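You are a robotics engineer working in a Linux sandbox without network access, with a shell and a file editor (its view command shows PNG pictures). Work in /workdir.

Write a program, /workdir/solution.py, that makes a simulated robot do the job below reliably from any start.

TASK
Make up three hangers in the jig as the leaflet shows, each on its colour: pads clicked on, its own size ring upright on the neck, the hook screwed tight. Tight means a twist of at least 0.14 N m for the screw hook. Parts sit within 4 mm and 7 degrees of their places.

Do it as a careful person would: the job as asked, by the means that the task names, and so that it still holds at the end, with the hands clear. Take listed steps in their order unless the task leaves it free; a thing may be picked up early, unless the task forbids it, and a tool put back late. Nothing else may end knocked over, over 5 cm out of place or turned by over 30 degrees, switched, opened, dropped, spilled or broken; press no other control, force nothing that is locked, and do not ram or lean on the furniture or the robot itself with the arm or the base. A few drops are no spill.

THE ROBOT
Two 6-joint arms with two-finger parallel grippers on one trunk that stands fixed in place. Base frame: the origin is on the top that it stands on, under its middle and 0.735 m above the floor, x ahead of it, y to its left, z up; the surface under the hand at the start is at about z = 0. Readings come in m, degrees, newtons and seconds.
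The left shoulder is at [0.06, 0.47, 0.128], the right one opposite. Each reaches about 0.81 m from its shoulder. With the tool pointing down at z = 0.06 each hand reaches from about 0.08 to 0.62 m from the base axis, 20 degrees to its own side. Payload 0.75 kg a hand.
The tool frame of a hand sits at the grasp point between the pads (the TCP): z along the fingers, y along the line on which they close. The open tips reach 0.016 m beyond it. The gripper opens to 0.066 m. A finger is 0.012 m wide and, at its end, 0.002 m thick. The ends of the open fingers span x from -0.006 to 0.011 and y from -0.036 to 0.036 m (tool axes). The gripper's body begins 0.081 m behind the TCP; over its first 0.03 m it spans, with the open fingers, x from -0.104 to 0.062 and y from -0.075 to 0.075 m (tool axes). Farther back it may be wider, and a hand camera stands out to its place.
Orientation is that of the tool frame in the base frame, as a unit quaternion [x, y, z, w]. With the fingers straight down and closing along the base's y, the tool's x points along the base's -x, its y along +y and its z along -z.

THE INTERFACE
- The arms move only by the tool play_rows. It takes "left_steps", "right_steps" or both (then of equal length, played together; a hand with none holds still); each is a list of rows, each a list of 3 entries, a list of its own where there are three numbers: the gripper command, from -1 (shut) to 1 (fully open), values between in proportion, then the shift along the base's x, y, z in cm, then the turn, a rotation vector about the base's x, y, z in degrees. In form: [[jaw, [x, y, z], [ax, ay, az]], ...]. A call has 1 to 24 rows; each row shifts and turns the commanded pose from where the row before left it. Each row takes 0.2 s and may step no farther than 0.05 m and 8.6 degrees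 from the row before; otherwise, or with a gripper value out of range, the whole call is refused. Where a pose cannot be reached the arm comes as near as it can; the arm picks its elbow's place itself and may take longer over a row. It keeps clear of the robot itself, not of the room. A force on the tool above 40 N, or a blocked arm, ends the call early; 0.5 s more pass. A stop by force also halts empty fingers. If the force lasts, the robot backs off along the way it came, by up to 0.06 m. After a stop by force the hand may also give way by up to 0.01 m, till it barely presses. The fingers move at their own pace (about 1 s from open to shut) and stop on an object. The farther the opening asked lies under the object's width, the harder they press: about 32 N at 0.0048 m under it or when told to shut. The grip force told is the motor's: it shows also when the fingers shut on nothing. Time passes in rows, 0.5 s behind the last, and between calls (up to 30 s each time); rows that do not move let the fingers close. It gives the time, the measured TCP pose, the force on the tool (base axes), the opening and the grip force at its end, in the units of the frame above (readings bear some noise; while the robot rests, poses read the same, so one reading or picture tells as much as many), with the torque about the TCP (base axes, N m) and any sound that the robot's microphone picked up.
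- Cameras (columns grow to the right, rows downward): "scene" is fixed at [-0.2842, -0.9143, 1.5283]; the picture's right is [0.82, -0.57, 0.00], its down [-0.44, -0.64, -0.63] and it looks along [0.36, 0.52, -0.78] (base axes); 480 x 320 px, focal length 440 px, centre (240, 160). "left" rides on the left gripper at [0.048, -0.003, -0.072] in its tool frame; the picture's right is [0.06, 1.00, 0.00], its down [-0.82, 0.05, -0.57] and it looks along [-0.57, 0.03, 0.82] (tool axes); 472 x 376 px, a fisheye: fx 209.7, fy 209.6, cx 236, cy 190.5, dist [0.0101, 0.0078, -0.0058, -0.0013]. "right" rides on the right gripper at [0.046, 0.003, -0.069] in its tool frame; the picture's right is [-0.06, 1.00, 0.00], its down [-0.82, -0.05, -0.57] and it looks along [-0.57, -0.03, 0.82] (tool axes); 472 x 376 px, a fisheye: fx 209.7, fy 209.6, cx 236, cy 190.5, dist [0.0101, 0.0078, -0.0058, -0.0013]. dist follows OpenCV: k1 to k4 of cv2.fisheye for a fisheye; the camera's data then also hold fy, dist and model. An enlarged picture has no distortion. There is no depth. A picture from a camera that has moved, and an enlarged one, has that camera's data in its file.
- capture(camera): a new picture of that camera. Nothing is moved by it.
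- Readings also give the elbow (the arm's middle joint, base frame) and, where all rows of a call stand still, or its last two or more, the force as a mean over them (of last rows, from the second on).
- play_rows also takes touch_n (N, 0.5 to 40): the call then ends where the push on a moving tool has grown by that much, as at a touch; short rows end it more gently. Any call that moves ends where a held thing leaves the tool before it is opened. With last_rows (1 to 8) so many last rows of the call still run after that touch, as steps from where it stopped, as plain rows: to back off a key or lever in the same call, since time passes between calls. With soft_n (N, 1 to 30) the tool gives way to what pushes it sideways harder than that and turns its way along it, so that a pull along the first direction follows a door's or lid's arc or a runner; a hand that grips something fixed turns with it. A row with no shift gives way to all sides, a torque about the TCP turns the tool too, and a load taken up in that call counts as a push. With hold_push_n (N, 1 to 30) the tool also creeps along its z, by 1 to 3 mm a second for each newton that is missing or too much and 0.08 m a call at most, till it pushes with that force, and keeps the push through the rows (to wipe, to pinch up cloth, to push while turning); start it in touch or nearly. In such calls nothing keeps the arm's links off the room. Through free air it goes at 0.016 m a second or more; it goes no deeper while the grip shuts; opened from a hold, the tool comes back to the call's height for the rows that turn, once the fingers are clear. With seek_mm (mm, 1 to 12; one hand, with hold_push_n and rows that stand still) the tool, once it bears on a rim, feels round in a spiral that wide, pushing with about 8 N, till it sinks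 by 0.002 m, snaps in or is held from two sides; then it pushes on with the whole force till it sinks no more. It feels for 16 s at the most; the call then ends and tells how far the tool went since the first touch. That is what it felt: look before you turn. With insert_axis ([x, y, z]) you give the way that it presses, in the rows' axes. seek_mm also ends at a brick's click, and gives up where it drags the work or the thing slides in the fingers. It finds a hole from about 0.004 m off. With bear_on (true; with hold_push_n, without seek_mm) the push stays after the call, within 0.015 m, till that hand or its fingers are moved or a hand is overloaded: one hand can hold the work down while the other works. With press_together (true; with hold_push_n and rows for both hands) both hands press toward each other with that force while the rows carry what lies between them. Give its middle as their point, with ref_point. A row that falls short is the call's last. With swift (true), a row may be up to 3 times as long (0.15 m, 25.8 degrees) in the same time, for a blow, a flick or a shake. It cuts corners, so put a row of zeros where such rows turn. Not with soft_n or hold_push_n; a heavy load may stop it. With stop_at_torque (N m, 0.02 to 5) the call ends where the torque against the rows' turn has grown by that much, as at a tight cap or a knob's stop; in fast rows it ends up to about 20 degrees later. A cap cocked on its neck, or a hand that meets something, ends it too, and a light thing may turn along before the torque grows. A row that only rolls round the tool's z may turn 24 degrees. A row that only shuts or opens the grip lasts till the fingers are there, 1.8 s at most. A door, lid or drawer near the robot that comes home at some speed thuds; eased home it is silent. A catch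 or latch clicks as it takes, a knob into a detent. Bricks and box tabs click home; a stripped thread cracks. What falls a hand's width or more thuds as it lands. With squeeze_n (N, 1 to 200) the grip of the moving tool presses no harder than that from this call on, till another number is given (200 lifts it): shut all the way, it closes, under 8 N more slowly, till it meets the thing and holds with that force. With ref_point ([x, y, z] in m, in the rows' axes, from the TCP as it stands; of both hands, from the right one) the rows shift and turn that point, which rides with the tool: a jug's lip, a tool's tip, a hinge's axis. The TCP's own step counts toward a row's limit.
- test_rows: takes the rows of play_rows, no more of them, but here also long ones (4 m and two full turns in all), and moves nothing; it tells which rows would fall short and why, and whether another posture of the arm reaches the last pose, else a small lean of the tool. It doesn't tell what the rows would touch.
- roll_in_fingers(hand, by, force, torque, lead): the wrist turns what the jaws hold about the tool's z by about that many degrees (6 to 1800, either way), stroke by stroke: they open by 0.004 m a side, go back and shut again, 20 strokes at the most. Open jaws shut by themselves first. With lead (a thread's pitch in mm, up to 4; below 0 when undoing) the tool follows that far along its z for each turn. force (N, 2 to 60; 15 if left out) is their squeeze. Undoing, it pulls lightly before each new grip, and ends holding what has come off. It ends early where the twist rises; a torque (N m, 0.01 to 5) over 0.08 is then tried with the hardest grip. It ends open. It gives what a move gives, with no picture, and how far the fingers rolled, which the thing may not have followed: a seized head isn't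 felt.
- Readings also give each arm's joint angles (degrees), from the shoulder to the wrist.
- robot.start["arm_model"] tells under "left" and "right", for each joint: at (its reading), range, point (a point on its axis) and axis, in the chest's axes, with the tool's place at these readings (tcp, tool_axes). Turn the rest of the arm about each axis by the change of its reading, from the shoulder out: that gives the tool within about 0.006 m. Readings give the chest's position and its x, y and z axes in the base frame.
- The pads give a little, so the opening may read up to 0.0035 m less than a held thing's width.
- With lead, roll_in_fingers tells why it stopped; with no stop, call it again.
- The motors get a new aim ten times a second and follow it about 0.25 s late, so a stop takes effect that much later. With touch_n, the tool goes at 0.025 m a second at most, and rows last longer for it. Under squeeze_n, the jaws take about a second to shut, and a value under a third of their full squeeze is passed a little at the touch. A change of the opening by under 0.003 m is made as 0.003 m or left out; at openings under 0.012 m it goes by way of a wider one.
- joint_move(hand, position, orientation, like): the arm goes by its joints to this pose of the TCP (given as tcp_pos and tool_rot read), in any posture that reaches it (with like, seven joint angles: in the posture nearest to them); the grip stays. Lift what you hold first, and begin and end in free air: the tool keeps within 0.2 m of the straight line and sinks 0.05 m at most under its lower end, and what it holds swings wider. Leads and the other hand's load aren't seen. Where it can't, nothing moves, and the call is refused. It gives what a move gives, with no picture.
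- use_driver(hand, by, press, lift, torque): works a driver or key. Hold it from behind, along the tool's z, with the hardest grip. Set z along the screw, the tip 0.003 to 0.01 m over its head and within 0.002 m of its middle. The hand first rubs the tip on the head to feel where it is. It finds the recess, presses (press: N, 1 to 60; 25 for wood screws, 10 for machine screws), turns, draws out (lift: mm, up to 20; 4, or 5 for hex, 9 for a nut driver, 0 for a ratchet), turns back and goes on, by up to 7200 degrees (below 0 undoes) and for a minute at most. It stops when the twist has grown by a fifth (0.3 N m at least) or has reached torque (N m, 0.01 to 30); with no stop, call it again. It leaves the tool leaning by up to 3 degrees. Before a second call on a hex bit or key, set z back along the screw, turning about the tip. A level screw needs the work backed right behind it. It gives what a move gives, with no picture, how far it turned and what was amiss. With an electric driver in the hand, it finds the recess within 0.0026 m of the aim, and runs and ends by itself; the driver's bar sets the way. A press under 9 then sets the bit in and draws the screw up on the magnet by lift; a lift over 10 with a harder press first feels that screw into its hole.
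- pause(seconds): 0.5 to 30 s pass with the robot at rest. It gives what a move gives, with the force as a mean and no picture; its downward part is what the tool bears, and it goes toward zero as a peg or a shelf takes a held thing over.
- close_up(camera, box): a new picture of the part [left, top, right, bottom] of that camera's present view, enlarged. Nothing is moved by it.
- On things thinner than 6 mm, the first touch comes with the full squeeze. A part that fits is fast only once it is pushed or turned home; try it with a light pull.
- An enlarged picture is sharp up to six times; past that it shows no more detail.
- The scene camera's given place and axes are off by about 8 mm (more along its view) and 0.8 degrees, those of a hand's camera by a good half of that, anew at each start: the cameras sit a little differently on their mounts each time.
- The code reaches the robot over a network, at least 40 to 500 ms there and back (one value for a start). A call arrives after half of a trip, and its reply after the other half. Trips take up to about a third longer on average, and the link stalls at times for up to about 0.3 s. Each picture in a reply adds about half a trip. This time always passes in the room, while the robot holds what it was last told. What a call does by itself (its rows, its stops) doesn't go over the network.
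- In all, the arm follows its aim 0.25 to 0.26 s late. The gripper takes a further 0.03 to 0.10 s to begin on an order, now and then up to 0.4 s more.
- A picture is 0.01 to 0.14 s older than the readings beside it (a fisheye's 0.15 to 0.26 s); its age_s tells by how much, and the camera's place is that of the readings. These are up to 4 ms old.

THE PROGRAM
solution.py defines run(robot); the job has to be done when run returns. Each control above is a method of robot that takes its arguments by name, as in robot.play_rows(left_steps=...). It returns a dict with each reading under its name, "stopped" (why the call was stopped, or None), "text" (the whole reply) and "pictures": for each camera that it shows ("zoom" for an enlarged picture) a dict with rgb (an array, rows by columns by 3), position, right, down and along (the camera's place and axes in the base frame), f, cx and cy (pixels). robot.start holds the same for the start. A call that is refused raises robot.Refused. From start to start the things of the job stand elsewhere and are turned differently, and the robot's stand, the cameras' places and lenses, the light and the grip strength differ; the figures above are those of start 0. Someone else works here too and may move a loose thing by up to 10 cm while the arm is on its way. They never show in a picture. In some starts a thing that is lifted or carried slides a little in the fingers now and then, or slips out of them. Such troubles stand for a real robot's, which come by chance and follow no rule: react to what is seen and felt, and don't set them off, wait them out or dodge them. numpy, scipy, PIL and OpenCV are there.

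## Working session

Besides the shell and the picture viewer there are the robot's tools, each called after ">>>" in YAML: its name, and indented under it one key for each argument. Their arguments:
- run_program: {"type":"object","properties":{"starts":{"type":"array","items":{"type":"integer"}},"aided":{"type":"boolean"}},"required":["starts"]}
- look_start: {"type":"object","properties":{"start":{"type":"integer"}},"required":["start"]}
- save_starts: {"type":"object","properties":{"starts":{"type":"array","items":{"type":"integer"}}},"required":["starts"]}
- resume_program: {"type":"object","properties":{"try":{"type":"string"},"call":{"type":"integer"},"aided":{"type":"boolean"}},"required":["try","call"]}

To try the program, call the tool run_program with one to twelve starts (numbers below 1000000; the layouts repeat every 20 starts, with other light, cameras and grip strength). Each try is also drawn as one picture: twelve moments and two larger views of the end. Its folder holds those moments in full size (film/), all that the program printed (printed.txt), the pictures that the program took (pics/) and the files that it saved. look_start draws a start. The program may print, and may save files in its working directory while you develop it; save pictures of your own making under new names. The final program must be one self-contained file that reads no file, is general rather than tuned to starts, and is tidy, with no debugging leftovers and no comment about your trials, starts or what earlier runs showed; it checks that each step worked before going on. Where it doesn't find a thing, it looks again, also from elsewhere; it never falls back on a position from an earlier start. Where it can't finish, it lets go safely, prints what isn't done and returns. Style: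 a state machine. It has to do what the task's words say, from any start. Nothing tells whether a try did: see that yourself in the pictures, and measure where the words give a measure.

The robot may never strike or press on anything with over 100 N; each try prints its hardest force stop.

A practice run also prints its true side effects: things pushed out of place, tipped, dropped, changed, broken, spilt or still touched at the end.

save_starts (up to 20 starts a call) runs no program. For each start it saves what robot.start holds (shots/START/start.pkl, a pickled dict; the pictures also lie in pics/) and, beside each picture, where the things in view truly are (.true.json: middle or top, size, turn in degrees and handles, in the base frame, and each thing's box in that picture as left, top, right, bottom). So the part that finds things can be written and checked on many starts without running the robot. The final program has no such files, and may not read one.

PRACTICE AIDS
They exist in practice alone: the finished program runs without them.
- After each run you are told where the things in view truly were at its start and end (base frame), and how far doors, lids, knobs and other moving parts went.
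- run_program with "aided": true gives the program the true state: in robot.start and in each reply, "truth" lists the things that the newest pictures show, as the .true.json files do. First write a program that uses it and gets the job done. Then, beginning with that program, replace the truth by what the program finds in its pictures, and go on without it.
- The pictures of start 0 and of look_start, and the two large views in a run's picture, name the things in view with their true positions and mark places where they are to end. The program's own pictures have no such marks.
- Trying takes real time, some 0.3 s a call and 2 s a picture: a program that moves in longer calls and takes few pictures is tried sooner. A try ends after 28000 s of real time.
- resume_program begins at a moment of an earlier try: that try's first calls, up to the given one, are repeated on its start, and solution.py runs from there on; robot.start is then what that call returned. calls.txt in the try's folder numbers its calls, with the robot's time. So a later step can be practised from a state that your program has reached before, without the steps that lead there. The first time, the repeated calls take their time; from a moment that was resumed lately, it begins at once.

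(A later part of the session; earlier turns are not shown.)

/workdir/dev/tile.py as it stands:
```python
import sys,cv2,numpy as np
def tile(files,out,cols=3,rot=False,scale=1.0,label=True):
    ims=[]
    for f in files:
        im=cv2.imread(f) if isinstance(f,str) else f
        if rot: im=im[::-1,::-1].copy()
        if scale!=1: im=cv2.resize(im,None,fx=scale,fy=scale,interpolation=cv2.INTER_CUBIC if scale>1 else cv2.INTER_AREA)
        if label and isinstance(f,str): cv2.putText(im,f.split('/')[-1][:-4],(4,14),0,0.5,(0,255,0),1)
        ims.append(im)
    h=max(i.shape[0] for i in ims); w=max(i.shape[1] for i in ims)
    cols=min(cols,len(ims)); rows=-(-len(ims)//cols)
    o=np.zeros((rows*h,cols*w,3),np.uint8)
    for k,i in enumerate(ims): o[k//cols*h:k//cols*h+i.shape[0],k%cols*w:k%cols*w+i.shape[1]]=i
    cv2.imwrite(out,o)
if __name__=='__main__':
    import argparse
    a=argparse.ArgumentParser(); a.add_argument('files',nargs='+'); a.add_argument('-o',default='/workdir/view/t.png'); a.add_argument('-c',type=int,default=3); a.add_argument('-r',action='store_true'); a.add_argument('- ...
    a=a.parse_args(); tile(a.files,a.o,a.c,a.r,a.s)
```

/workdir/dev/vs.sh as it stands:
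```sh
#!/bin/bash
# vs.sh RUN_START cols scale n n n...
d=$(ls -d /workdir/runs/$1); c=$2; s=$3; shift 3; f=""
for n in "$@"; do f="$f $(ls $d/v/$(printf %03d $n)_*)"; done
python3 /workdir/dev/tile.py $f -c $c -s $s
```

```bash
cd /workdir/runs/042_start67; awk '/^641 /{p=1} p' trace.txt | awk '/^83[0-9] /{exit} 1' | cut -c1-150
```

```text
641 t885 grasp
    ! 646 stopped in row 4 (right hand): the held thing left the tool; the commanded pose is now the measured one
  TROUBLE the hook is not in the fingers
grasp: the hook is not in the fingers
646 t894 recover
647 t896 survey
    v148 hook ok 0.69/313 at [ 192.6 -356.7   11.1] tilt 87 moved 5.0/6
654 t902 choose
654 t902 make_room
654 t902 choose
  > hook of the blue hanger right cost 5.7 final from [ 193. -357.   11.] lean 32 cpu 0
654 t902 approach
    v149 hook ok 0.73/295 at [ 192.1 -357.6   11.1] tilt 87 moved 1.0/0
659 t910 grasp
    v150 hook ok 0.79/188 at [ 191.7 -356.4   44. ] tilt 87 moved 1.1/2
665 t918 carry
669 t928 insert
    v151 hook ok 0.59/191 at [ 79.1   3.3 178.4] tilt 0 moved 0.7/1
    v152 hook ok 0.64/187 at [ 79.8   3.2 178.3] tilt 2 moved 2.0/2
    v153 follow True [80.1  1.5 31. ] lean 0.1 0.83
    peck [ 0.9 -0.5  6.4] [0.6, 2.1, 4.9] 0.0181
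    v154 hook ok 0.65/175 at [ 80.8   0.9 149.7] tilt 1 moved 0.5/1
    peck [ 0.4 -0.5  6.5] [0.6, 2.1, 4.9] 0.0181
676 t936 check
    v155 follow True [80.  1. 31.] lean 0.0 0.82
    v156 hook ok 0.50/286 at [ 78.8   1.2 149.5] tilt 1 moved 1.6/3
678 t936 screw
    v157 follow True [80.9  0.7 31. ] lean 0.2 0.76
    twist -45>142 False 0.0051
    twist -43>145 False 0.0046
    twist -41>147 False 0.0054
    twist -38>149 False 0.0051
    twist -36>151 False 0.0049
    twist -35>152 False 0.0054
    twist -33>154 False 0.0051
    twist -32>156 False 0.0046
    twist -30>158 False 0.0051
    twist -28>160 False 0.0054
    twist -26>162 False 0.0051
    ! 763 stopped in row 10 (right hand): the torque grew by the amount asked; the commanded pose is now the measured one
    twist -24>147 True 0.0043
771 t1141 check
    v158 follow True [84.3  6.6 37.3] lean 2.1 0.82
    v159 hook ok 0.46/301 at [ 84.8   5.4 148.6] tilt 4 moved 6.2/41
773 t1141 straighten
    v160 follow True [81.7 -3.8 37. ] lean 2.4 0.83
787 t1168 check
    v161 follow True [80.   0.7 31. ] lean 0.2 0.56
    v162 hook NO 0.00/0 at [ 80.3  -4.5 142.2] tilt 2 moved 0.0/0
    v163 follow True [80.5  8.4 37.5] lean 2.6 0.89
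    v164 hook NO 0.34/313 at [ 79.6   2.6 148.6] tilt 3 moved 3.2/35
    v165 follow True [81.5  1.  31. ] lean 0.4 0.59
    v166 hook ok 0.46/273 at [ 80.6   3.8 148.1] tilt 3 moved 11.9/35
  TROUBLE the hook of the blue hanger is off by 6.7 mm and 3 degrees
check: the hook of the blue hanger is off by 6.7 mm and 3 degrees
801 t1185 recover
802 t1188 choose
802 t1188 check
    v167 follow True [80.1  5.3 36.9] lean 2.5 0.65
    v168 hook ok 0.43/251 at [ 79.9   4.9 149.3] tilt 3 moved 5.2/3
804 t1188 straighten
    v169 follow True [80.4  0.5 31. ] lean 0.3 0.59
815 t1206 check
    v170 follow True [80.9  0.3 31. ] lean 0.5 0.52
    v171 hook ok 0.60/208 at [ 80.5   7.3 145.9] tilt 1 moved 3.8/178
  TROUBLE the hook of the blue hanger is off by 7.7 mm and 2 degrees
check: the hook of the blue hanger is off by 7.7 mm and 2 degrees
817 t1206 recover
819 t1211 choose
819 t1211 check
    v172 follow True [81.   0.2 31. ] lean 0.3 0.61
    v173 hook ok 0.66/209 at [ 80.1  17.7 148.7] tilt 20 moved 4.8/179
  TROUBLE the hook of the blue hanger is off by 11.7 mm and 20 degrees
check: the hook of the blue hanger is off by 11.7 mm and 20 degrees
821 t1211 recover
822 t1214 choose
822 t1214 check
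    v174 follow False [81.   0.2 31. ] lean 0.3 0.61
    v175 hook ok 0.69/210 at [ 80.8   4.1 148.7] tilt 1 moved 6.1/19
  TROUBLE the hook of the blue hanger is off by 6.6 mm and 1 degrees
check: the hook of the blue hanger is off by 6.6 mm and 1 degrees
824 t1214 recover
825 t1217 choose
  > hook of the red hanger right cost 7.5 final from [  90. -180.   18.] lean 43 cpu 0
825 t1217 approach
    v176 hook ok 0.51/280 at [  90.7 -179.8   18.3] tilt 97 moved 0.6/1
```

```bash
cd /workdir/runs/042_start67; grep -n "" trace.txt | awk -F: '$2 ~ /^6[0-4][0-9] t/ {print}' | head; sed -n 1,93p /workdir/src/g_setup.py; cat /workdir/src/c_models.py
```

```text
346:633 t870 check
349:635 t870 choose
351:635 t870 approach
353:641 t885 grasp
357:646 t894 recover
358:647 t896 survey
from f_arm import *  # DEV


# ---------------------------------------------------------------------------------------------
# Finding the jig, and calibrating an arm on it
# ---------------------------------------------------------------------------------------------

def painted(rgb, colour):
    """Where a picture shows the paint of the parts of that colour."""
    r, g, b = np.moveaxis(rgb, -1, 0)
    total = r + g + b + 30
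    if colour == YELLOW:
        return (g - b > 0.235 * total) & (r - g < 0.22 * total)
    if colour == RED:
        return (r - g > 0.26 * total) & (g - b < 0.1 * total)
    return b - r > 0.11 * total


def blobs(mask, least):
    """The pixels (column, row) of each patch of a mask."""
    count, labels, stats, _ = cv2.connectedComponentsWithStats(mask.astype(np.uint8))
    return [np.argwhere(labels == n)[:, ::-1] for n in range(1, count) if stats[n, cv2.CC_STAT_AREA] >= least]


def guess_jig(view):
    """Poses of the jig that go with the red and blue patches in a view, the likeliest first."""
    rgb = cv2.GaussianBlur(view.rgb.astype(np.float32), (0, 0), 1)
    patches = {}
    for colour in (RED, BLUE):
        boxes = [cv2.minAreaRect(view.on_level(blob, PLATE_TOP * MM)[:, :2].astype(np.float32) / MM)
                 for blob in blobs(painted(rgb, colour), 120)]
        patches[colour] = [box for box in boxes if 25 < min(box[1]) < 60 and 50 < max(box[1]) < 120]
    guesses = []
    for red, blue in itertools.product(patches[RED], patches[BLUE]):
        way = np.subtract(blue[0], red[0])
        if abs(norm(way) - PITCH) < 25:
            whole = max(red, blue, key=lambda box: max(box[1]))
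            yaw = heading(way) + wrap(whole[2] - heading(way), 90)
            place = pose((*np.multiply(whole[0], MM), 0), turn(Z * yaw)) @ pose(-X * PITCH * MM * (whole is blue))
            guesses.append((abs(norm(way) - PITCH), place))
    return [place for _, place in sorted(guesses, key=lambda guess: guess[0])]


def posture(arm, place, yaw=0.0, lean=0.0):
    """Joint angles for a pose in the robot's own frame; y and yaw count towards the arm's side."""
    side = np.sign(SHOULDERS[arm.side][1])
    return solve(pose(np.multiply(place, (1, side, 1)) - SHOULDERS[arm.side], pointing(side * yaw, lean)))


def park(arm):
    return posture(arm, (0.27, 0.5, 0.27), 0, 0)


def calibrate_camera(arm):
    for place, yaw, lean in (((0.38, 0.40, 0.31), 10, 45), ((0.30, 0.50, 0.30), 40, 40), ((0.33, 0.3, 0.3), 0, 0)):
        arm.anchor()
        arm.follow([posture(arm, place, yaw, lean)], rest=2)
        if arm.find_mount():
            return
    raise Trouble(f"the {arm.side} camera does not show its fingers")


def find_jig(arm):
    tilts = [spin(axis * 4 * way) for axis in (Z, X, Y) for way in (1, -1)]
    for place, yaw in (((0.29, 0.09, 0.25), -10), ((0.24, 0.03, 0.25), -30), ((0.33, 0.25, 0.27), -45),
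                       ((0.2, 0.15, 0.3), 0)):
        arm.follow([posture(arm, place, yaw)], rest=2)
        arm.kinematics = Kinematics(pose(SHOULDERS[arm.side]))
        view = arm.look()
        for jig in guess_jig(view):
            arm.kinematics = Kinematics(inv(jig) @ pose(SHOULDERS[arm.side]))
            arm.pose_view(view)
            pivots = [inv(view.tool) @ tilt @ view.tool for tilt in tilts]
            if arm.take_bearings(view, guesses=[np.eye(4), *pivots]):
                return [view]
    raise Trouble("the jig is not in sight")


def calibrate_joints(arm):
    """Looks at the jig from different postures. Returns the views."""
    views = find_jig(arm)
    nods = [spin(axis * 3 * way) for axis in (Z, X, Y) for way in (1, -1)]
    for place, yaw, lean in (((0.34, 0.10, 0.22), -60, 10), ((0.36, 0.20, 0.21), -90, 30), ((0.3, 0.02, 0.21), 45, -20),
                             ((0.24, 0.12, 0.21), 0, 25), ((0.37, 0.13, 0.21), -150, 5), ((0.38, 0.05, 0.23), -20, 15)):
        arm.follow([posture(arm, place, yaw, lean)], rest=2)
        view = arm.look()
        if arm.take_bearings(view, guesses=[np.eye(4), *nods]):
            views.append(view)
    if len(views) < 4:
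        raise Trouble(f"the {arm.side} arm could not be calibrated")
    for view in views:
        arm.pose_view(view)
    return views
from b_vision import *  # DEV

BOARD = np.array([165.1, 420.5])
BOARD_TOP = 11.0
SOCKETS = [(115.4, -351.3), (115.4, -283.3), (115.4, -215.2)]
SOCKET_TOP = 24.7
RACK = [215.3, 277.6, 339.9]
PLATE_TOP = 31.0
PITCH = 80.0
PATCHES = {YELLOW: -1, RED: 0, BLUE: 1}


def make_bench():
    """The jig on its board, with the hook sockets and the hanger rack; the jig's middle is the origin."""
    bench = Shape(4)
    bench.box((-109.5, -154.5, BOARD_TOP), (109.5, 154.5, PLATE_TOP), WOOD)
    rail = [(0, PLATE_TOP), (8.4, PLATE_TOP), (8.4, 43), (2.5, 43), (0, 39.1)]
    stop = [(0, PLATE_TOP), (11, PLATE_TOP), (11, 43), (2.5, 43), (0, 39.1)]
    for colour, k in PATCHES.items():
        x = k * PITCH
        bench.mark([(x + dx, y, PLATE_TOP) for dx, y in ((-20, -45), (20, -45), (20, 45), (-20, 45))], colour, 2)
        bench.lathe([(9.3, BOARD_TOP), (9.3, SOCKET_TOP)], WOOD, (*SOCKETS[k + 1], 0), 24)
        for end in (-1, 1):
            bench.loft([[(x + dx, end * (140.9 + dy), z) for dy, z in stop] for dx in (-14.85, 14.85)],
                       ANY, 30, spacing=2)
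            for side in (-1, 1):
                bench.loft([[(x + side * (6.45 + dx), end * y, z) for dx, z in rail] for y in (105, 140.9)],
                           ANY, 30, spacing=2)
                y = RACK[k + 1]
                bench.box((end * 105.5, y + side * 6.6, BOARD_TOP), (end * 135, y + side * 12.5, 22), WOOD)
    a, b = BOARD - 5
    bench.mark([(-a, -b, BOARD_TOP), (-a, b, BOARD_TOP), (a, b, BOARD_TOP), (a, -b, BOARD_TOP)], WOOD)
    bench.lump([(x * BOARD[0], y * BOARD[1], z) for x in (-1, 1) for y in (-1, 1) for z in (0, BOARD_TOP - 0.3)])
    return bench


def make_surroundings():
    """The leaflet on its stand, the tub and the two walls, all a little larger than they are."""
    things = Shape(9)
    things.lump([(x, y, z) for y in (-290, 270) for x, z in ((188, 0), (335, 290), (420, 290), (420, 0))])
    for low, high in (((-170, -760, 0), (240, -545, 85)), ((-500, 640, 0), (500, 760, 900)),
                      ((400, -760, 0), (500, 760, 900))):
        things.lump(list(itertools.product(*zip(low, high))))
    return things


def make_stand():
    """The robot's own fixed parts, in its base frame."""
    stand = Shape(9)
    for x, y, radius, top in ((0, 0, 62, 900), (60, 470, 115, 50), (60, -470, 115, 50), (60, 470, 85, 200),
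                              (60, -470, 85, 200)):
        stand.lump([circle(radius, z, 12) + (x, y, 0) for z in (0, top)])
    return stand


def make_finger(side):
    finger = Shape(0.7)
    tip = [(-1.5, -0.07, 16), (8.53, -0.07, 16), (8.53, 1.52, 16), (-1.5, 1.52, 16)]
    root = [(-18.1, 4.59, -30), (17.39, 4.59, -30), (17.39, 22.59, -30), (-18.1, 17.6, -30)]
    finger.loft(np.array([tip, root]) * [1, side, 1], DARK, crease=179)
    finger.lump(np.array(root + [(x, y, -58) for x in (-29, 23) for y in (7, 28)]) * [1, side, 1])
    finger.lump([(x, side * y, z) for x, z in ((-29, -50), (20, -42), (29, -45), (33, -56), (22, -81),
                                              (-24, -81)) for y in (6, 30)])
    return finger


BENCH, SURROUNDINGS, STAND = make_bench(), make_surroundings(), make_stand()
FINGERS = {side: make_finger(side) for side in (-1, 1)}


def fingers_at(opening):
    return [(FINGERS[side], pose((0, side * opening / 2, 0))) for side in (-1, 1)]
```

```bash
cd /workdir; dev/vs.sh 042_start67 3 1 157 158 160 161 163 167; awk '$1>=678 && $1<=790' runs/042_start67/slides.txt | cut -d' ' -f1-10
```

```text
684 right screw 20 -0.6 0.15 -23.75 0.16 0.07 1.82
688 right screw 29 0.0 0.0 25.0 0.31 -0.78 -0.72
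691 right screw 20 -0.62 -0.95 -26.17 0.92 0.54 0.23
695 right screw 29 0.0 0.0 25.0 -0.24 0.53 0.23
698 right screw 20 -1.58 0.39 -22.91 0.28 1.08 2.75
702 right screw 29 0.0 0.0 25.0 -0.03 0.75 -1.71
705 right screw 20 1.03 -0.01 -23.57 -1.26 0.99 1.49
709 right screw 29 0.0 0.0 25.0 -0.32 -0.35 -1.7
712 right screw 20 0.15 1.28 -23.77 -0.11 -0.61 -1.13
716 right screw 29 0.0 0.0 25.0 -1.2 0.17 -4.37
719 right screw 20 -0.9 1.59 -22.84 -0.02 -1.02 -2.99
723 right screw 29 0.0 0.0 25.0 -0.08 -1.54 -2.73
726 right screw 20 0.08 0.73 -24.91 0.82 -0.64 1.28
730 right screw 29 0.0 0.0 25.0 -1.04 -0.41 -1.55
733 right screw 20 -0.79 -0.44 -24.42 -0.51 0.35 -2.02
737 right screw 29 0.0 0.0 25.0 0.39 -0.83 -3.43
740 right screw 20 0.6 -0.67 -23.86 -0.33 0.6 1.28
744 right screw 29 0.0 0.0 25.0 -0.14 -0.87 -2.85
747 right screw 20 0.47 -0.84 -25.61 0.24 0.57 2.33
751 right screw 29 0.0 0.0 25.0 -0.72 0.44 -3.07
754 right screw 20 -0.43 -0.1 -24.52 -0.3 0.35 -0.59
758 right screw 29 0.0 0.0 25.0 -0.74 -0.23 -0.38
761 right screw 20 -0.42 0.05 -24.31 0.56 0.72 -0.44
766 right screw 29 0.0 0.0 25.0 -0.22 0.07 -3.75
781 left straighten 17 -12.34 -26.08 -31.09 -0.78 1.18 -2.58
784 left straighten 19 -1.29 -0.23 7.78 -0.5 -0.02 -1.77
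785 left straighten 20 0.5 0.02 -6.25 -0.54 0.55 0.24
787 left let_go 4 -0.08 17.47 30.33 -1.01 0.4 -0.82
```

View /workdir/view/t.png

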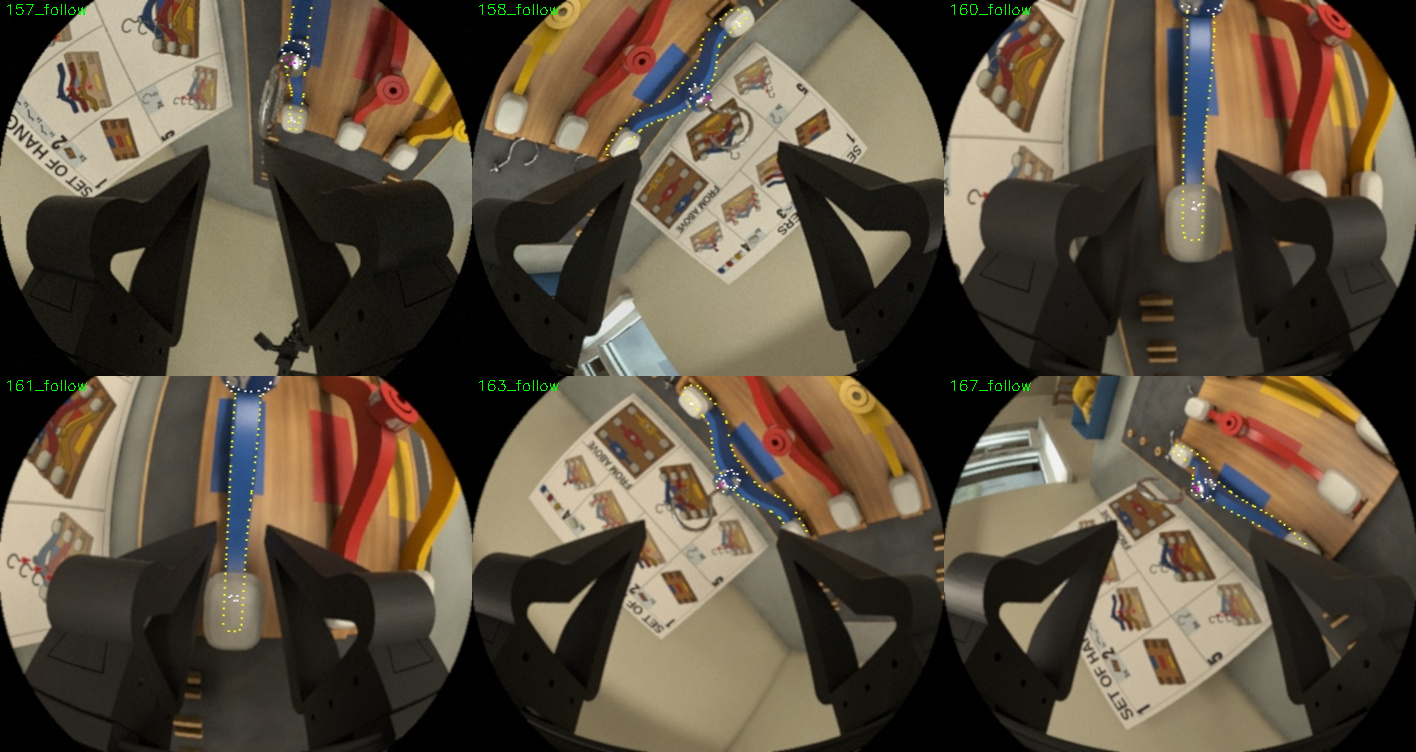

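```bash
cd /workdir/runs/042_start66; awk '/^6[12][0-9] /{p=1} p' trace.txt | awk '/^69[0-9] /{exit} 1' | cut -c1-150; echo ......; awk '/^8[0-3][0-9] t/{p=1} p' trace.txt | awk '/^90[0-9] /{exit} 1' | cut -c1-150; echo .....;  awk '/^108[0-9] t/{p=1} p' trace.txt | head -12| cut -c1-150
```

```text
612 t912 carry
615 t920 insert
    v142 ring ok 0.80/181 at [-78.4  -0.1 144.5] tilt 1 moved 0.1/1
    v143 follow True [-79.4   0.5  31. ] lean 0.1 0.82
    peck [-0.4 -0.9  6.3] [1.4, 3.3, 2.7] 0.0242
    v144 ring ok 0.85/170 at [-80.   -0.4 116.9] tilt 0 moved 0.0/0
    peck [-0.4 -0.9  6.3] [1.4, 3.3, 2.7] 0.0242
623 t930 check
    v145 follow True [-79.6   0.7  31. ] lean 0.2 0.73
    v146 ring ok 0.72/193 at [-79.3   1.6 109.4] tilt 1 moved 1.5/1
625 t930 choose
  > hook of the blue hanger right cost 4.9 final from [ 103. -420.   14.] lean 37 cpu 0
625 t930 approach
    v147 hook ok 0.62/293 at [ 103.1 -419.9   12.2] tilt 85 moved 4.8/9
630 t938 grasp
    v148 hook NO 0.07/201 at [ 103.9 -417.3   45.8] tilt 84 moved 2.6/2
    v149 hook NO 0.27/158 at [ 100.5 -417.9   33.5] tilt 124 moved 4.4/41
636 t947 carry
    ! 637 stopped (right hand): the held thing left the tool; the commanded pose is now the measured one
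639 t955 insert
  TROUBLE the hook is not in the fingers
insert: the hook is not in the fingers
640 t955 recover
641 t957 survey
    v150 follow True [79.6  0.3 31. ] lean 0.1 0.72
    v151 hook NO 0.20/111 at [141.1  51.1  26.1] tilt 76 moved 135.6/174
    v152 hook ok 0.46/206 at [  52.4 -198.8   18.2] tilt 96 moved 18.5/21
    v153 hook NO 0.10/279 at [  97.4 -197.3   27.4] tilt 108 moved 10.2/13
    v154 hook ok 0.45/215 at [  52.2 -198.3   18.2] tilt 96 moved 18.2/18
    v155 hook ok 0.68/202 at [  53.2 -201.6   18.1] tilt 96 moved 20.5/13
    v156 hook ok 0.71/206 at [  53.2 -201.5   18.2] tilt 96 moved 20.6/13
    v157 hook NO 0.08/280 at [  97.3 -207.6   27.5] tilt 108 moved 4.9/13
    v158 hook NO 0.05/333 at [  90.8 -169.8   36.2] tilt 116 moved 8.1/21
    v159 hook ok 0.72/211 at [  53.3 -201.5   18.2] tilt 96 moved 20.7/13
    v160 hook NO 0.13/283 at [  95.3 -209.7   26.9] tilt 107 moved 1.4/10
    v161 hook NO 0.04/342 at [  90.5 -166.    37.5] tilt 118 moved 4.2/7
    v162 hook NO 0.04/205 at [ 132.7 -410.9   18.1] tilt 97 moved 3.4/2
    v163 hook NO 0.04/231 at [  81.3 -408.6   18.1] tilt 96 moved 2.9/1
    v164 hook ok 0.49/233 at [  53.4 -201.3   18.1] tilt 96 moved 20.8/13
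    v165 hook NO 0.14/263 at [  95.8 -211.4   25. ] tilt 105 moved 4.0/9
    v166 hook ok 0.46/225 at [  96.1 -430.4   11.7] tilt 85 moved 4.4/4
704 t1044 choose
704 t1044 make_room
704 t1044 choose
  > hook of the blue hanger right cost 4.5 final from [  96. -430.   12.] lean 32 cpu 0
704 t1044 approach
    v167 hook ok 0.48/307 at [  96.7 -430.2   11.7] tilt 86 moved 0.9/1
709 t1056 grasp
    v168 hook ok 0.81/186 at [  98.5 -429.1   46.2] tilt 84 moved 0.8/2
715 t1065 carry
718 t1072 insert
    v169 hook ok 0.62/185 at [ 77.6   1.2 178.9] tilt 1 moved 0.7/1
    v170 follow True [79.7  1.2 31. ] lean 0.1 0.85
    peck [ 1.9 -0.4 12.3] [-1.0, 0.1, 8.9] 0.0183
    v171 hook ok 0.61/185 at [ 78.    1.3 174.8] tilt 1 moved 0.1/0
    v172 follow True [79.8  1.6 31. ] lean 0.2 0.89
    peck [ 2.2  0.2 12.3] [1.3, 3.0, 9.4] 0.0183
    v173 hook ok 0.64/186 at [ 77.8  -0.3 175.3] tilt 0 moved 0.1/0
    v174 follow True [79.7  1.4 30.9] lean 0.3 0.86
    peck [ 0.1 -0.1  5.9] [0.1, 3.9, 6.2] 0.0183
    v175 hook ok 0.67/171 at [ 79.8   1.3 149.1] tilt 0 moved 0.3/1
    peck [ 0.3 -0.   6. ] [0.1, 3.9, 6.2] 0.0183
737 t1096 check
    v176 follow True [79.7  1.  30.9] lean 0.1 0.85
    v177 hook ok 0.66/272 at [ 78.6   1.7 149.4] tilt 1 moved 1.4/1
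739 t1096 screw
    v178 follow False [79.7  1.  30.9] lean 0.1 0.85
    twist -132>56 False 0.0053
    twist -129>58 False 0.0055
    twist -127>60 False 0.0057
    twist -124>63 False 0.0055
    twist -122>66 False 0.0055
    twist -118>69 False 0.0053
    twist -115>72 False 0.0051
    twist -112>75 False 0.0053
    ! 806 stopped in row 3 (left hand): the held thing left the tool; the commanded pose is now the measured one
    twist -110>77 False 0.0051
    twist -107>81 False 0.0053
    twist -104>83 False 0.0048
    ! 828 stopped in row 10 (left hand): the torque grew by the amount asked; the commanded pose is now the measured one
    twist -101>67 True 0.007
837 t1316 check
    v179 follow True [80.7  0.7 31. ] lean 0.2 0.89
    v180 hook ok 0.48/306 at [ 81.   1. 143.] tilt 0 moved 0.6/13
839 t1316 choose
  > hook of the red hanger right cost 5.3 final from [-173. -206.   15.] lean 40 cpu 0
839 t1316 approach
    v181 hook ok 0.50/271 at [-173.9 -205.    14.6] tilt 105 moved 0.9/0
847 t1331 grasp
    v182 hook ok 0.68/205 at [-175.2 -203.    49.2] tilt 106 moved 0.8/6
853 t1340 carry
857 t1351 insert
    v183 hook ok 0.56/206 at [  0.4   1.6 174.8] tilt 1 moved 1.1/2
    v184 hook ok 0.54/206 at [  0.4   1.6 174.8] tilt 1 moved 1.2/2
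    v185 follow True [-7.6  3.2 38.2] lean 3.3 0.76
    peck [ 0.7 -0.2  5. ] [-0.9, 0.4, 3.0] 0.018
    v186 hook ok 0.56/207 at [ -2.3  -1.8 155. ] tilt 3 moved 0.4/1
    v187 hook ok 0.49/206 at [ -2.3  -1.8 155. ] tilt 3 moved 0.3/0
    peck [ 0.6 -0.5  4.8] [-0.9, 0.4, 3.0] 0.018
864 t1360 check
    v188 follow False [-7.6  3.2 38.2] lean 3.3 0.76
    v189 hook NO 0.18/270 at [ -3.1  -0.7 157.7] tilt 6 moved 3.0/125
    v190 follow True [ 0.7  0.2 31. ] lean 0.2 0.88
    v191 hook NO 0.11/265 at [ -8.8  -6.  147.5] tilt 22 moved 2.7/22
    v192 follow True [ 0.5 -0.1 31. ] lean 0.1 0.67
    v193 hook NO 0.12/306 at [  1.1   2.2 148. ] tilt 6 moved 4.4/10
    v194 follow True [ 0.  -0.6 31. ] lean 0.0 0.79
    v195 hook NO 0.11/288 at [ -0.6 -11.4 143.9] tilt 27 moved 2.6/27
    v196 follow True [ 0.3  0.  31. ] lean 0.2 0.65
    v197 hook NO 0.11/276 at [  1.4 -11.3 147.4] tilt 22 moved 3.0/23
  TROUBLE the hook of the red hanger is not where it was put
check: the hook of the red hanger is not where it was put
897 t1411 recover
898 t1414 survey
    v198 follow True [ 0.2 -0.1 31. ] lean 0.0 0.74
    v199 hook NO 0.10/134 at [ -0.7 -10.5 144. ] tilt 25 moved 0.8/27
    v200 hook ok 0.68/212 at [  53.3 -201.6   18.1] tilt 96 moved 20.5/11
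    v201 hook NO 0.08/278 at [31.4 17.4 38.4] tilt 97 moved 1.4/3
    v202 hook NO 0.11/70 at [ 0.9 74.3 38.5] tilt 96 moved 111.7/9
    v203 hook NO 0.35/279 at [28.8 18.1 38.5] tilt 96 moved 0.6/14
    v204 hook NO 0.12/300 at [  91.2 -171.5   36.6] tilt 119 moved 8.8/13
    v205 hook NO 0.08/279 at [31.4 17.3 38.4] tilt 97 moved 0.6/3
    v206 hook NO 0.03/251 at [  74.2 -218.3   18.1] tilt 96 moved 3.5/10
    v207 hook NO 0.09/283 at [ 102.  -197.8   26.9] tilt 108 moved 7.0/13
    v208 hook ok 0.60/302 at [29.5 18.4 38.5] tilt 96 moved 4.6/3
940 t1469 choose
940 t1469 make_room
940 t1469 choose
  > hook of the red hanger right cost 6.2 final from [  53. -201.   18.] lean 21 cpu 0
940 t1469 approach
    v209 hook ok 0.63/275 at [  54.2 -201.6   18.2] tilt 97 moved 0.6/4
949 t1489 grasp
    v210 hook ok 0.66/211 at [  53.8 -201.2   53.7] tilt 95 moved 0.4/4
955 t1499 carry
958 t1507 insert
    v211 hook ok 0.45/212 at [  0.5   0.8 182.9] tilt 1 moved 0.5/1
    v212 hook ok 0.52/214 at [  0.5   0.8 182.9] tilt 1 moved 0.5/1
    v213 follow True [-0.5  0.2 31. ] lean 0.1 0.66
    peck [1.1 0.5 5.6] [-0.2, -1.3, 3.6] 0.0183
    v214 hook ok 0.56/209 at [  0.4   0.5 148.7] tilt 1 moved 0.3/1
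    v215 hook ok 0.53/210 at [  0.4   0.5 148.7] tilt 1 moved 0.4/2
    peck [1.4 0.3 5.5] [-0.2, -1.3, 3.6] 0.0183
965 t1516 check
    v216 follow True [-0.2  0.5 31. ] lean 0.1 0.77
    v217 hook ok 0.54/264 at [ -0.8   1.  148.2] tilt 0 moved 1.2/1
967 t1516 screw
    v218 follow True [ 0.7  0.1 31. ] lean 0.0 0.79
    twist -141>46 False 0.0053
    twist -139>49 False 0.0051
    twist -136>51 False 0.0048
    twist -134>54 False 0.0051
    twist -131>56 False 0.0051
    twist -129>58 False 0.0051
    twist -127>60 False 0.0046
    twist -124>63 False 0.0048
    twist -122>65 False 0.0051
    twist -120>67 False 0.0051
    twist -118>70 False 0.0055
    ! 1056 stopped in row 10 (left hand): the torque grew by the amount asked; the commanded pose is now the measured one
    twist -115>61 True 0.0077
1066 t1738 check
    v219 follow True [ 0.5  1.  31. ] lean 0.1 0.94
    v220 hook NO 0.37/308 at [  0.1   1.6 143.5] tilt 0 moved 1.0/15
    v221 follow True [ 0.3  0.8 31. ] lean 0.1 0.83
    v222 hook NO 0.32/298 at [  0.1   1.4 143.8] tilt 0 moved 0.9/15
    v223 follow True [ 0.3  0.6 31. ] lean 0.0 0.78
    v224 hook NO 0.33/274 at [  0.4   2.3 143.4] tilt 0 moved 1.8/15
    v225 follow True [-0.3 -0.2 31. ] lean 0.1 0.83
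    v226 hook ok 0.58/305 at [ -0.3   0.7 143.6] tilt 0 moved 0.9/14
1089 t1770 choose
  TROUBLE there is no way to fetch the hook of the yellow hanger
choose: there is no way to fetch the hook of the yellow hanger
1089 t1770 recover
1090 t1775 survey
    v227 hook ok 0.50/304 at [28.6 18.1 38.5] tilt 97 moved 2.9/3
1097 t1782 choose
1097 t1782 make_room
1097 t1782 choose
  TROUBLE there is no way to fetch the hook of the yellow hanger
choose: there is no way to fetch the hook of the yellow hanger
1097 t1782 recover
1098 t1787 survey
    v228 hook ok 0.50/303 at [28.5 18.  38.4] tilt 96 moved 2.1/4
1105 t1792 choose
1105 t1792 make_room
1105 t1792 choose
  TROUBLE there is no way to fetch the hook of the yellow hanger
choose: there is no way to fetch the hook of the yellow hanger
1105 t1792 recover
1106 t1798 survey
    v229 hook ok 0.50/304 at [29.8 16.8 38.4] tilt 97 moved 1.8/3
1113 t1803 choose
1113 t1803 make_room
1113 t1803 choose
  TROUBLE there is no way to fetch the hook of the yellow hanger
choose: there is no way to fetch the hook of the yellow hanger
1113 t1803 recover
1114 t1808 survey
    v230 hook ok 0.49/304 at [28.7 18.1 38.4] tilt 96 moved 1.8/4
1121 t1813 choose
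1121 t1813 make_room
1121 t1813 choose
  TROUBLE there is no way to fetch the hook of the yellow hanger
choose: there is no way to fetch the hook of the yellow hanger
1121 t1813 recover
1122 t1819 survey
    v231 hook ok 0.51/306 at [28.7 18.3 38.4] tilt 96 moved 3.0/3
1129 t1824 choose
1129 t1824 make_room
1129 t1824 choose
  TROUBLE there is no way to fetch the hook of the yellow hanger
choose: there is no way to fetch the hook of the yellow hanger
1129 t1824 recover
1130 t1829 survey
    v232 hook ok 0.49/306 at [28.8 18.2 38.4] tilt 96 moved 2.8/3
1137 t1834 choose
1137 t1834 make_room
1137 t1834 choose
  TROUBLE there is no way to fetch the hook of the yellow hanger
choose: there is no way to fetch the hook of the yellow hanger
1137 t1834 recover
1138 t1840 survey
    v233 hook ok 0.51/303 at [28.6 18.3 38.5] tilt 96 moved 2.0/2
1145 t1844 choose
1145 t1844 make_room
1145 t1844 choose
  TROUBLE there is no way to fetch the hook of the yellow hanger
choose: there is no way to fetch the hook of the yellow hanger
STOP 1145
Not done: hook of the yellow hanger
END t1844 calls 1145 cpu 111 troubles 10
......
837 t1316 check
    v179 follow True [80.7  0.7 31. ] lean 0.2 0.89
    v180 hook ok 0.48/306 at [ 81.   1. 143.] tilt 0 moved 0.6/13
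839 t1316 choose
  > hook of the red hanger right cost 5.3 final from [-173. -206.   15.] lean 40 cpu 0
839 t1316 approach
    v181 hook ok 0.50/271 at [-173.9 -205.    14.6] tilt 105 moved 0.9/0
847 t1331 grasp
    v182 hook ok 0.68/205 at [-175.2 -203.    49.2] tilt 106 moved 0.8/6
853 t1340 carry
857 t1351 insert
    v183 hook ok 0.56/206 at [  0.4   1.6 174.8] tilt 1 moved 1.1/2
    v184 hook ok 0.54/206 at [  0.4   1.6 174.8] tilt 1 moved 1.2/2
    v185 follow True [-7.6  3.2 38.2] lean 3.3 0.76
    peck [ 0.7 -0.2  5. ] [-0.9, 0.4, 3.0] 0.018
    v186 hook ok 0.56/207 at [ -2.3  -1.8 155. ] tilt 3 moved 0.4/1
    v187 hook ok 0.49/206 at [ -2.3  -1.8 155. ] tilt 3 moved 0.3/0
    peck [ 0.6 -0.5  4.8] [-0.9, 0.4, 3.0] 0.018
864 t1360 check
    v188 follow False [-7.6  3.2 38.2] lean 3.3 0.76
    v189 hook NO 0.18/270 at [ -3.1  -0.7 157.7] tilt 6 moved 3.0/125
    v190 follow True [ 0.7  0.2 31. ] lean 0.2 0.88
    v191 hook NO 0.11/265 at [ -8.8  -6.  147.5] tilt 22 moved 2.7/22
    v192 follow True [ 0.5 -0.1 31. ] lean 0.1 0.67
    v193 hook NO 0.12/306 at [  1.1   2.2 148. ] tilt 6 moved 4.4/10
    v194 follow True [ 0.  -0.6 31. ] lean 0.0 0.79
    v195 hook NO 0.11/288 at [ -0.6 -11.4 143.9] tilt 27 moved 2.6/27
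    v196 follow True [ 0.3  0.  31. ] lean 0.2 0.65
    v197 hook NO 0.11/276 at [  1.4 -11.3 147.4] tilt 22 moved 3.0/23
  TROUBLE the hook of the red hanger is not where it was put
check: the hook of the red hanger is not where it was put
897 t1411 recover
898 t1414 survey
    v198 follow True [ 0.2 -0.1 31. ] lean 0.0 0.74
    v199 hook NO 0.10/134 at [ -0.7 -10.5 144. ] tilt 25 moved 0.8/27
    v200 hook ok 0.68/212 at [  53.3 -201.6   18.1] tilt 96 moved 20.5/11
    v201 hook NO 0.08/278 at [31.4 17.4 38.4] tilt 97 moved 1.4/3
    v202 hook NO 0.11/70 at [ 0.9 74.3 38.5] tilt 96 moved 111.7/9
    v203 hook NO 0.35/279 at [28.8 18.1 38.5] tilt 96 moved 0.6/14
    v204 hook NO 0.12/300 at [  91.2 -171.5   36.6] tilt 119 moved 8.8/13
    v205 hook NO 0.08/279 at [31.4 17.3 38.4] tilt 97 moved 0.6/3
    v206 hook NO 0.03/251 at [  74.2 -218.3   18.1] tilt 96 moved 3.5/10
    v207 hook NO 0.09/283 at [ 102.  -197.8   26.9] tilt 108 moved 7.0/13
    v208 hook ok 0.60/302 at [29.5 18.4 38.5] tilt 96 moved 4.6/3
940 t1469 choose
940 t1469 make_room
940 t1469 choose
  > hook of the red hanger right cost 6.2 final from [  53. -201.   18.] lean 21 cpu 0
940 t1469 approach
    v209 hook ok 0.63/275 at [  54.2 -201.6   18.2] tilt 97 moved 0.6/4
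949 t1489 grasp
    v210 hook ok 0.66/211 at [  53.8 -201.2   53.7] tilt 95 moved 0.4/4
955 t1499 carry
958 t1507 insert
    v211 hook ok 0.45/212 at [  0.5   0.8 182.9] tilt 1 moved 0.5/1
    v212 hook ok 0.52/214 at [  0.5   0.8 182.9] tilt 1 moved 0.5/1
    v213 follow True [-0.5  0.2 31. ] lean 0.1 0.66
    peck [1.1 0.5 5.6] [-0.2, -1.3, 3.6] 0.0183
    v214 hook ok 0.56/209 at [  0.4   0.5 148.7] tilt 1 moved 0.3/1
    v215 hook ok 0.53/210 at [  0.4   0.5 148.7] tilt 1 moved 0.4/2
    peck [1.4 0.3 5.5] [-0.2, -1.3, 3.6] 0.0183
965 t1516 check
    v216 follow True [-0.2  0.5 31. ] lean 0.1 0.77
    v217 hook ok 0.54/264 at [ -0.8   1.  148.2] tilt 0 moved 1.2/1
967 t1516 screw
    v218 follow True [ 0.7  0.1 31. ] lean 0.0 0.79
    twist -141>46 False 0.0053
    twist -139>49 False 0.0051
    twist -136>51 False 0.0048
    twist -134>54 False 0.0051
    twist -131>56 False 0.0051
    twist -129>58 False 0.0051
    twist -127>60 False 0.0046
    twist -124>63 False 0.0048
    twist -122>65 False 0.0051
    twist -120>67 False 0.0051
    twist -118>70 False 0.0055
    ! 1056 stopped in row 10 (left hand): the torque grew by the amount asked; the commanded pose is now the measured one
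    twist -115>61 True 0.0077
1066 t1738 check
    v219 follow True [ 0.5  1.  31. ] lean 0.1 0.94
    v220 hook NO 0.37/308 at [  0.1   1.6 143.5] tilt 0 moved 1.0/15
    v221 follow True [ 0.3  0.8 31. ] lean 0.1 0.83
    v222 hook NO 0.32/298 at [  0.1   1.4 143.8] tilt 0 moved 0.9/15
    v223 follow True [ 0.3  0.6 31. ] lean 0.0 0.78
    v224 hook NO 0.33/274 at [  0.4   2.3 143.4] tilt 0 moved 1.8/15
    v225 follow True [-0.3 -0.2 31. ] lean 0.1 0.83
    v226 hook ok 0.58/305 at [ -0.3   0.7 143.6] tilt 0 moved 0.9/14
1089 t1770 choose
  TROUBLE there is no way to fetch the hook of the yellow hanger
choose: there is no way to fetch the hook of the yellow hanger
1089 t1770 recover
1090 t1775 survey
    v227 hook ok 0.50/304 at [28.6 18.1 38.5] tilt 97 moved 2.9/3
1097 t1782 choose
1097 t1782 make_room
1097 t1782 choose
  TROUBLE there is no way to fetch the hook of the yellow hanger
choose: there is no way to fetch the hook of the yellow hanger
1097 t1782 recover
1098 t1787 survey
    v228 hook ok 0.50/303 at [28.5 18.  38.4] tilt 96 moved 2.1/4
1105 t1792 choose
1105 t1792 make_room
1105 t1792 choose
  TROUBLE there is no way to fetch the hook of the yellow hanger
choose: there is no way to fetch the hook of the yellow hanger
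1105 t1792 recover
1106 t1798 survey
    v229 hook ok 0.50/304 at [29.8 16.8 38.4] tilt 97 moved 1.8/3
1113 t1803 choose
1113 t1803 make_room
1113 t1803 choose
  TROUBLE there is no way to fetch the hook of the yellow hanger
choose: there is no way to fetch the hook of the yellow hanger
1113 t1803 recover
1114 t1808 survey
    v230 hook ok 0.49/304 at [28.7 18.1 38.4] tilt 96 moved 1.8/4
1121 t1813 choose
1121 t1813 make_room
1121 t1813 choose
  TROUBLE there is no way to fetch the hook of the yellow hanger
choose: there is no way to fetch the hook of the yellow hanger
1121 t1813 recover
1122 t1819 survey
    v231 hook ok 0.51/306 at [28.7 18.3 38.4] tilt 96 moved 3.0/3
1129 t1824 choose
1129 t1824 make_room
1129 t1824 choose
  TROUBLE there is no way to fetch the hook of the yellow hanger
choose: there is no way to fetch the hook of the yellow hanger
1129 t1824 recover
1130 t1829 survey
    v232 hook ok 0.49/306 at [28.8 18.2 38.4] tilt 96 moved 2.8/3
1137 t1834 choose
1137 t1834 make_room
1137 t1834 choose
  TROUBLE there is no way to fetch the hook of the yellow hanger
choose: there is no way to fetch the hook of the yellow hanger
1137 t1834 recover
1138 t1840 survey
    v233 hook ok 0.51/303 at [28.6 18.3 38.5] tilt 96 moved 2.0/2
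1145 t1844 choose
1145 t1844 make_room
1145 t1844 choose
  TROUBLE there is no way to fetch the hook of the yellow hanger
choose: there is no way to fetch the hook of the yellow hanger
STOP 1145
Not done: hook of the yellow hanger
END t1844 calls 1145 cpu 111 troubles 10
.....
1089 t1770 choose
  TROUBLE there is no way to fetch the hook of the yellow hanger
choose: there is no way to fetch the hook of the yellow hanger
1089 t1770 recover
1090 t1775 survey
    v227 hook ok 0.50/304 at [28.6 18.1 38.5] tilt 97 moved 2.9/3
1097 t1782 choose
1097 t1782 make_room
1097 t1782 choose
  TROUBLE there is no way to fetch the hook of the yellow hanger
choose: there is no way to fetch the hook of the yellow hanger
1097 t1782 recover
```

```bash
cd /workdir/runs/042_start71; sed -n '205,470p' trace.txt | grep -v "make_room\|letters\|bearings\| choose$\| recover$\|^choose:" | cut -c1-135 | head -150
```

```text
418 t614 put_down
    v88 pad ok 0.74/88 at [-220.7 -200.8   40.8] tilt 0 moved 0.4/0
    v89 pad ok 0.74/88 at [-220.7 -200.8   40.8] tilt 0 moved 0.4/0
  > right pad of the yellow hanger left cost 1.2 final from [-222. -200.   10.] lean 20 cpu 0
423 t620 approach
    v90 pad ok 0.77/115 at [-221.7 -199.6    9.9] tilt 0 moved 0.5/0
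432 t636 grasp
    v91 pad ok 0.67/98 at [-221.3 -198.6   44. ] tilt 0 moved 0.5/1
    v92 pad ok 0.66/98 at [-221.3 -198.6   44. ] tilt 0 moved 0.5/1
438 t645 carry
441 t653 insert
    v93 pad ok 0.91/98 at [-79.1 114.6  86.8] tilt 0 moved 0.1/0
    v94 follow True [-79.3   0.4  31. ] lean 0.2 0.75
    peck [-0.1 -0.1  1.6] [1.2, -0.2, 2.4] 0.0329
    v95 pad ok 0.92/96 at [-79.3 114.4  59.8] tilt 0 moved 0.2/0
    peck [-0.2  0.   1.7] [1.2, -0.2, 2.4] 0.0329
    shift [-78.5 113.7  54.2] [-3.4, 4.5, 12.6]
450 t663 check
    v96 follow True [-79.4  -0.5  31. ] lean 0.2 0.68
    v97 pad ok 0.92/118 at [-78.8 114.3  59.3] tilt 1 moved 1.6/1
452 t663 press
    shift [-78.8 113.3  72.9] [0.6, -0.9, 2.8]
    shift [-78.5 112.6  70.3] [-0.2, -0.7, 13.0]
    ! 460 heard: snap
    shift [-78.3 112.4  69.4] [-3.1, 4.2, 23.1]
462 t680 check
    v98 follow True [-79.4  -0.5  31. ] lean 0.2 0.81
    v99 pad ok 0.93/98 at [-79.2 113.5  57.7] tilt 1 moved 0.3/1
  > right pad of the blue hanger right cost 3.5 final from [-168. -278.   16.] lean 40 cpu 0
464 t680 approach
    v100 pad ok 0.98/81 at [-167.5 -278.4   16.6] tilt 28 moved 1.0/1
  > right pad of the blue hanger right cost 3.9 final from [-168. -278.   17.] lean 34 cpu 0
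472 t693 approach
    v101 pad ok 0.91/80 at [-167.5 -278.5   17.4] tilt 23 moved 0.8/5
477 t698 grasp
    v102 pad ok 0.84/61 at [-167.6 -279.4   51.6] tilt 25 moved 0.9/3
483 t706 carry
487 t716 insert
    v103 pad ok 0.98/61 at [  81.6 -115.6   87. ] tilt 2 moved 0.4/2
    v104 follow True [80.3  0.  31. ] lean 0.0 0.98
    peck [-0.1 -0.8  1.3] [-0.8, 0.1, 5.6] 0.0329
    v105 pad ok 1.00/61 at [  80.3 -114.8   59.3] tilt 0 moved 0.1/0
    peck [-0.2 -0.8  1.3] [-0.8, 0.1, 5.6] 0.0329
    shift [  81.1 -115.1   57.6] [-0.4, -1.8, 8.9]
496 t726 check
    v106 follow True [80.7 -1.  31. ] lean 0.1 0.93
    v107 pad ok 1.00/80 at [  81.1 -114.9   59. ] tilt 1 moved 1.0/1
498 t726 press
    shift [  81.2 -115.6   73.2] [0.6, 1.0, 5.2]
    shift [  84.4 -115.    73.2] [1.4, -0.1, 11.5]
    shift [  85.  -114.8   73.2] [-0.1, -0.7, 15.8]
    shift [  87.  -114.2   73.5] [-1.9, -3.1, 17.9]
    ! 508 heard: snap
    shift [  87.6 -113.8   72.5] [-5.2, -5.9, 23.9]
510 t747 check
    v108 follow True [80.5  0.1 31. ] lean 0.1 0.69
    v109 pad ok 0.92/113 at [  80.5 -114.1   58.1] tilt 0 moved 0.4/0
  > left pad of the red hanger right cost 23.5 rest [-226.3 -202.5    8.2] [ 18  31 117] from [-172.  -48.   22.] lean 46 cpu 0
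512 t747 approach
    v110 pad ok 0.65/183 at [-171.6  -47.9   22.3] tilt 112 moved 0.4/5
518 t759 grasp
    v111 pad ok 0.68/171 at [-171.8  -46.    55.9] tilt 114 moved 1.4/3
    v112 pad ok 0.83/84 at [-167.3  -46.8   52.5] tilt 91 moved 9.7/25
524 t767 carry
527 t774 put_down
    v113 pad ok 0.88/86 at [-222.6 -199.3   45.3] tilt 30 moved 0.4/0
  > left pad of the red hanger right cost 0.7 final from [-222. -200.   10.] lean 10 cpu 0
532 t780 approach
    v114 pad NO 0.04/245 at [-218.1 -198.9   11. ] tilt 179 moved 21.3/179
537 t787 survey
    v115 pad NO 0.43/95 at [-193.8 -186.6   10.1] tilt 0 moved 3.5/9
    v116 pad ok 0.86/154 at [-202.  -185.2   11.1] tilt 177 moved 21.1/177
  > left pad of the red hanger right cost 27.7 rest [-185.7 -240.    17. ] [69 69 69] from [-202. -185.   11.] lean 48 cpu 1
551 t802 approach
    v117 pad ok 0.91/183 at [-202.6 -185.7   11.3] tilt 180 moved 0.3/3
556 t813 grasp
    v118 pad ok 0.93/147 at [-204.6 -183.7   45.1] tilt 179 moved 0.3/0
562 t822 carry
566 t832 put_down
    v119 pad ok 0.90/147 at [-177.2 -239.    47.4] tilt 91 moved 0.1/0
  > left pad of the red hanger right cost 16.4 rest [-222.   -85.     8.2] [30  0  0] from [-176. -240.   17.] lean 45 cpu 0
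571 t838 approach
    v120 pad NO 0.30/223 at [-174.5 -237.9   17.4] tilt 82 moved 21.2/172
576 t846 survey
    v121 pad ok 0.80/96 at [-174.1 -237.2   17.4] tilt 92 moved 13.5/114
  > left pad of the red hanger right cost 18.6 rest [-222.   -95.     8.2] [  0  47 174] from [-174. -237.   17.] lean 33 cpu 0
583 t853 approach
    v122 pad ok 0.65/103 at [-172.2 -237.2   29.6] tilt 83 moved 24.4/175
  > left pad of the red hanger right cost 11.1 rest [-222. -200.    0.] [ 0  0 60] from [-172. -237.   30.] lean 39 cpu 1
589 t865 approach
    v123 pad NO 0.24/198 at [-174.1 -237.6   23.7] tilt 97 moved 22.0/180
595 t876 survey
    v124 pad ok 0.84/100 at [-174.7 -238.2   15.9] tilt 95 moved 12.9/117
  > left pad of the red hanger right cost 16.7 rest [-222.   -95.     8.2] [  0  47 174] from [-175. -238.   16.] lean 35 cpu 0
602 t883 approach
    v125 pad ok 0.78/72 at [-175.1 -237.6   16.1] tilt 98 moved 1.0/3
607 t893 grasp
    v126 pad ok 0.82/60 at [-172.8 -237.    52.9] tilt 97 moved 0.9/1
613 t902 carry
616 t909 put_down
    v127 pad ok 0.83/60 at [-221.9  -89.8   46.1] tilt 31 moved 0.9/1
  > left pad of the red hanger right cost 0.7 final from [-222.  -90.   10.] lean 10 cpu 0
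621 t915 approach
    v128 pad ok 0.98/97 at [-221.5  -88.6   10.1] tilt 0 moved 1.6/2
626 t921 grasp
    v129 pad ok 0.92/78 at [-220.7  -88.2   45.1] tilt 0 moved 0.5/0
632 t930 carry
635 t937 insert
    v130 pad ok 0.95/76 at [   1.7 -115.1   89.7] tilt 1 moved 0.2/0
    v131 follow True [ 0.8  0.3 31. ] lean 0.2 0.98
    peck [0.7 0.2 1.2] [1.5, 2.1, 6.7] 0.0329
    v132 pad ok 0.93/73 at [   1.8 -113.7   59.1] tilt 0 moved 0.1/0
    peck [0.7 0.1 1.1] [1.5, 2.1, 6.7] 0.0329
    shift [   2.1 -113.2   52.5] [-0.1, -1.1, 13.7]
644 t947 check
    v133 follow True [ 0.7  0.3 31. ] lean 0.2 0.91
    v134 pad ok 1.00/97 at [   1.2 -113.3   58.8] tilt 0 moved 0.9/1
646 t947 press
    shift [   0.5 -112.6   72.4] [-0.4, 0.5, 2.3]
    shift [   1.6 -111.4   71.8] [0.2, 1.5, 13.0]
    shift [   1.5 -111.1   71.8] [-1.7, 0.1, 17.3]
    shift [   1.4 -110.8   71.8] [-3.0, -3.3, 21.5]
    ! 656 heard: snap
    shift [   1.4 -111.    70.7] [-6.9, -7.4, 27.8]
658 t968 check
    v135 follow True [ 1.1  0.8 31. ] lean 0.1 0.84
    v136 pad ok 1.00/98 at [   1.4 -113.    58.4] tilt 1 moved 0.4/1
  TROUBLE there is no way to fetch the left pad of the yellow hanger
661 t971 survey
    v137 pad NO 0.31/131 at [-47.1 130.3  42. ] tilt 180 moved 5.0/176
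    v138 pad NO 0.08/221 at [-54.1  72.4  42. ] tilt 176 moved 21.4/176
    v139 pad ok 0.69/106 at [-39.5 142.8  53.4] tilt 92 moved 26.3/100
  > left pad of the yellow hanger left cost 26.8 rest [-185.7   90.    17. ] [69 69 69] from [-40. 143.  53.] lean 28 cpu 1
673 t984 approach
    v140 pad NO 0.23/229 at [-38.5 142.9  46.6] tilt 117 moved 2.9/26
678 t995 survey
    v141 pad ok 0.69/124 at [-40.1 142.6  53.3] tilt 93 moved 19.9/81
  TROUBLE there is no way to fetch the left pad of the yellow hanger
686 t1007 survey
    v142 pad ok 0.69/107 at [-39.5 142.7  51.2] tilt 92 moved 13.4/87
  > left pad of the yellow hanger left cost 25.7 rest [-185.7   90.    17. ] [69 69 69] from [-40. 143.  51.] lean 14 cpu 1
693 t1012 approach
    v143 pad NO 0.35/71 at [-39.8 140.2  48. ] tilt 88 moved 22.9/180
699 t1026 survey
    v144 pad NO 0.52/108 at [-39.2 138.6  59.9] tilt 33 moved 9.0/26
    v145 pad ok 0.68/104 at [-40.8 142.4  54.2] tilt 92 moved 24.5/89
  > left pad of the yellow hanger left cost 25.7 rest [-185.7   90.    17. ] [69 69 69] from [-41. 142.  54.] lean 15 cpu 1
707 t1032 approach
    v146 pad NO 0.49/70 at [-38.5 140.7  50.2] tilt 99 moved 4.1/7
712 t1040 survey
```

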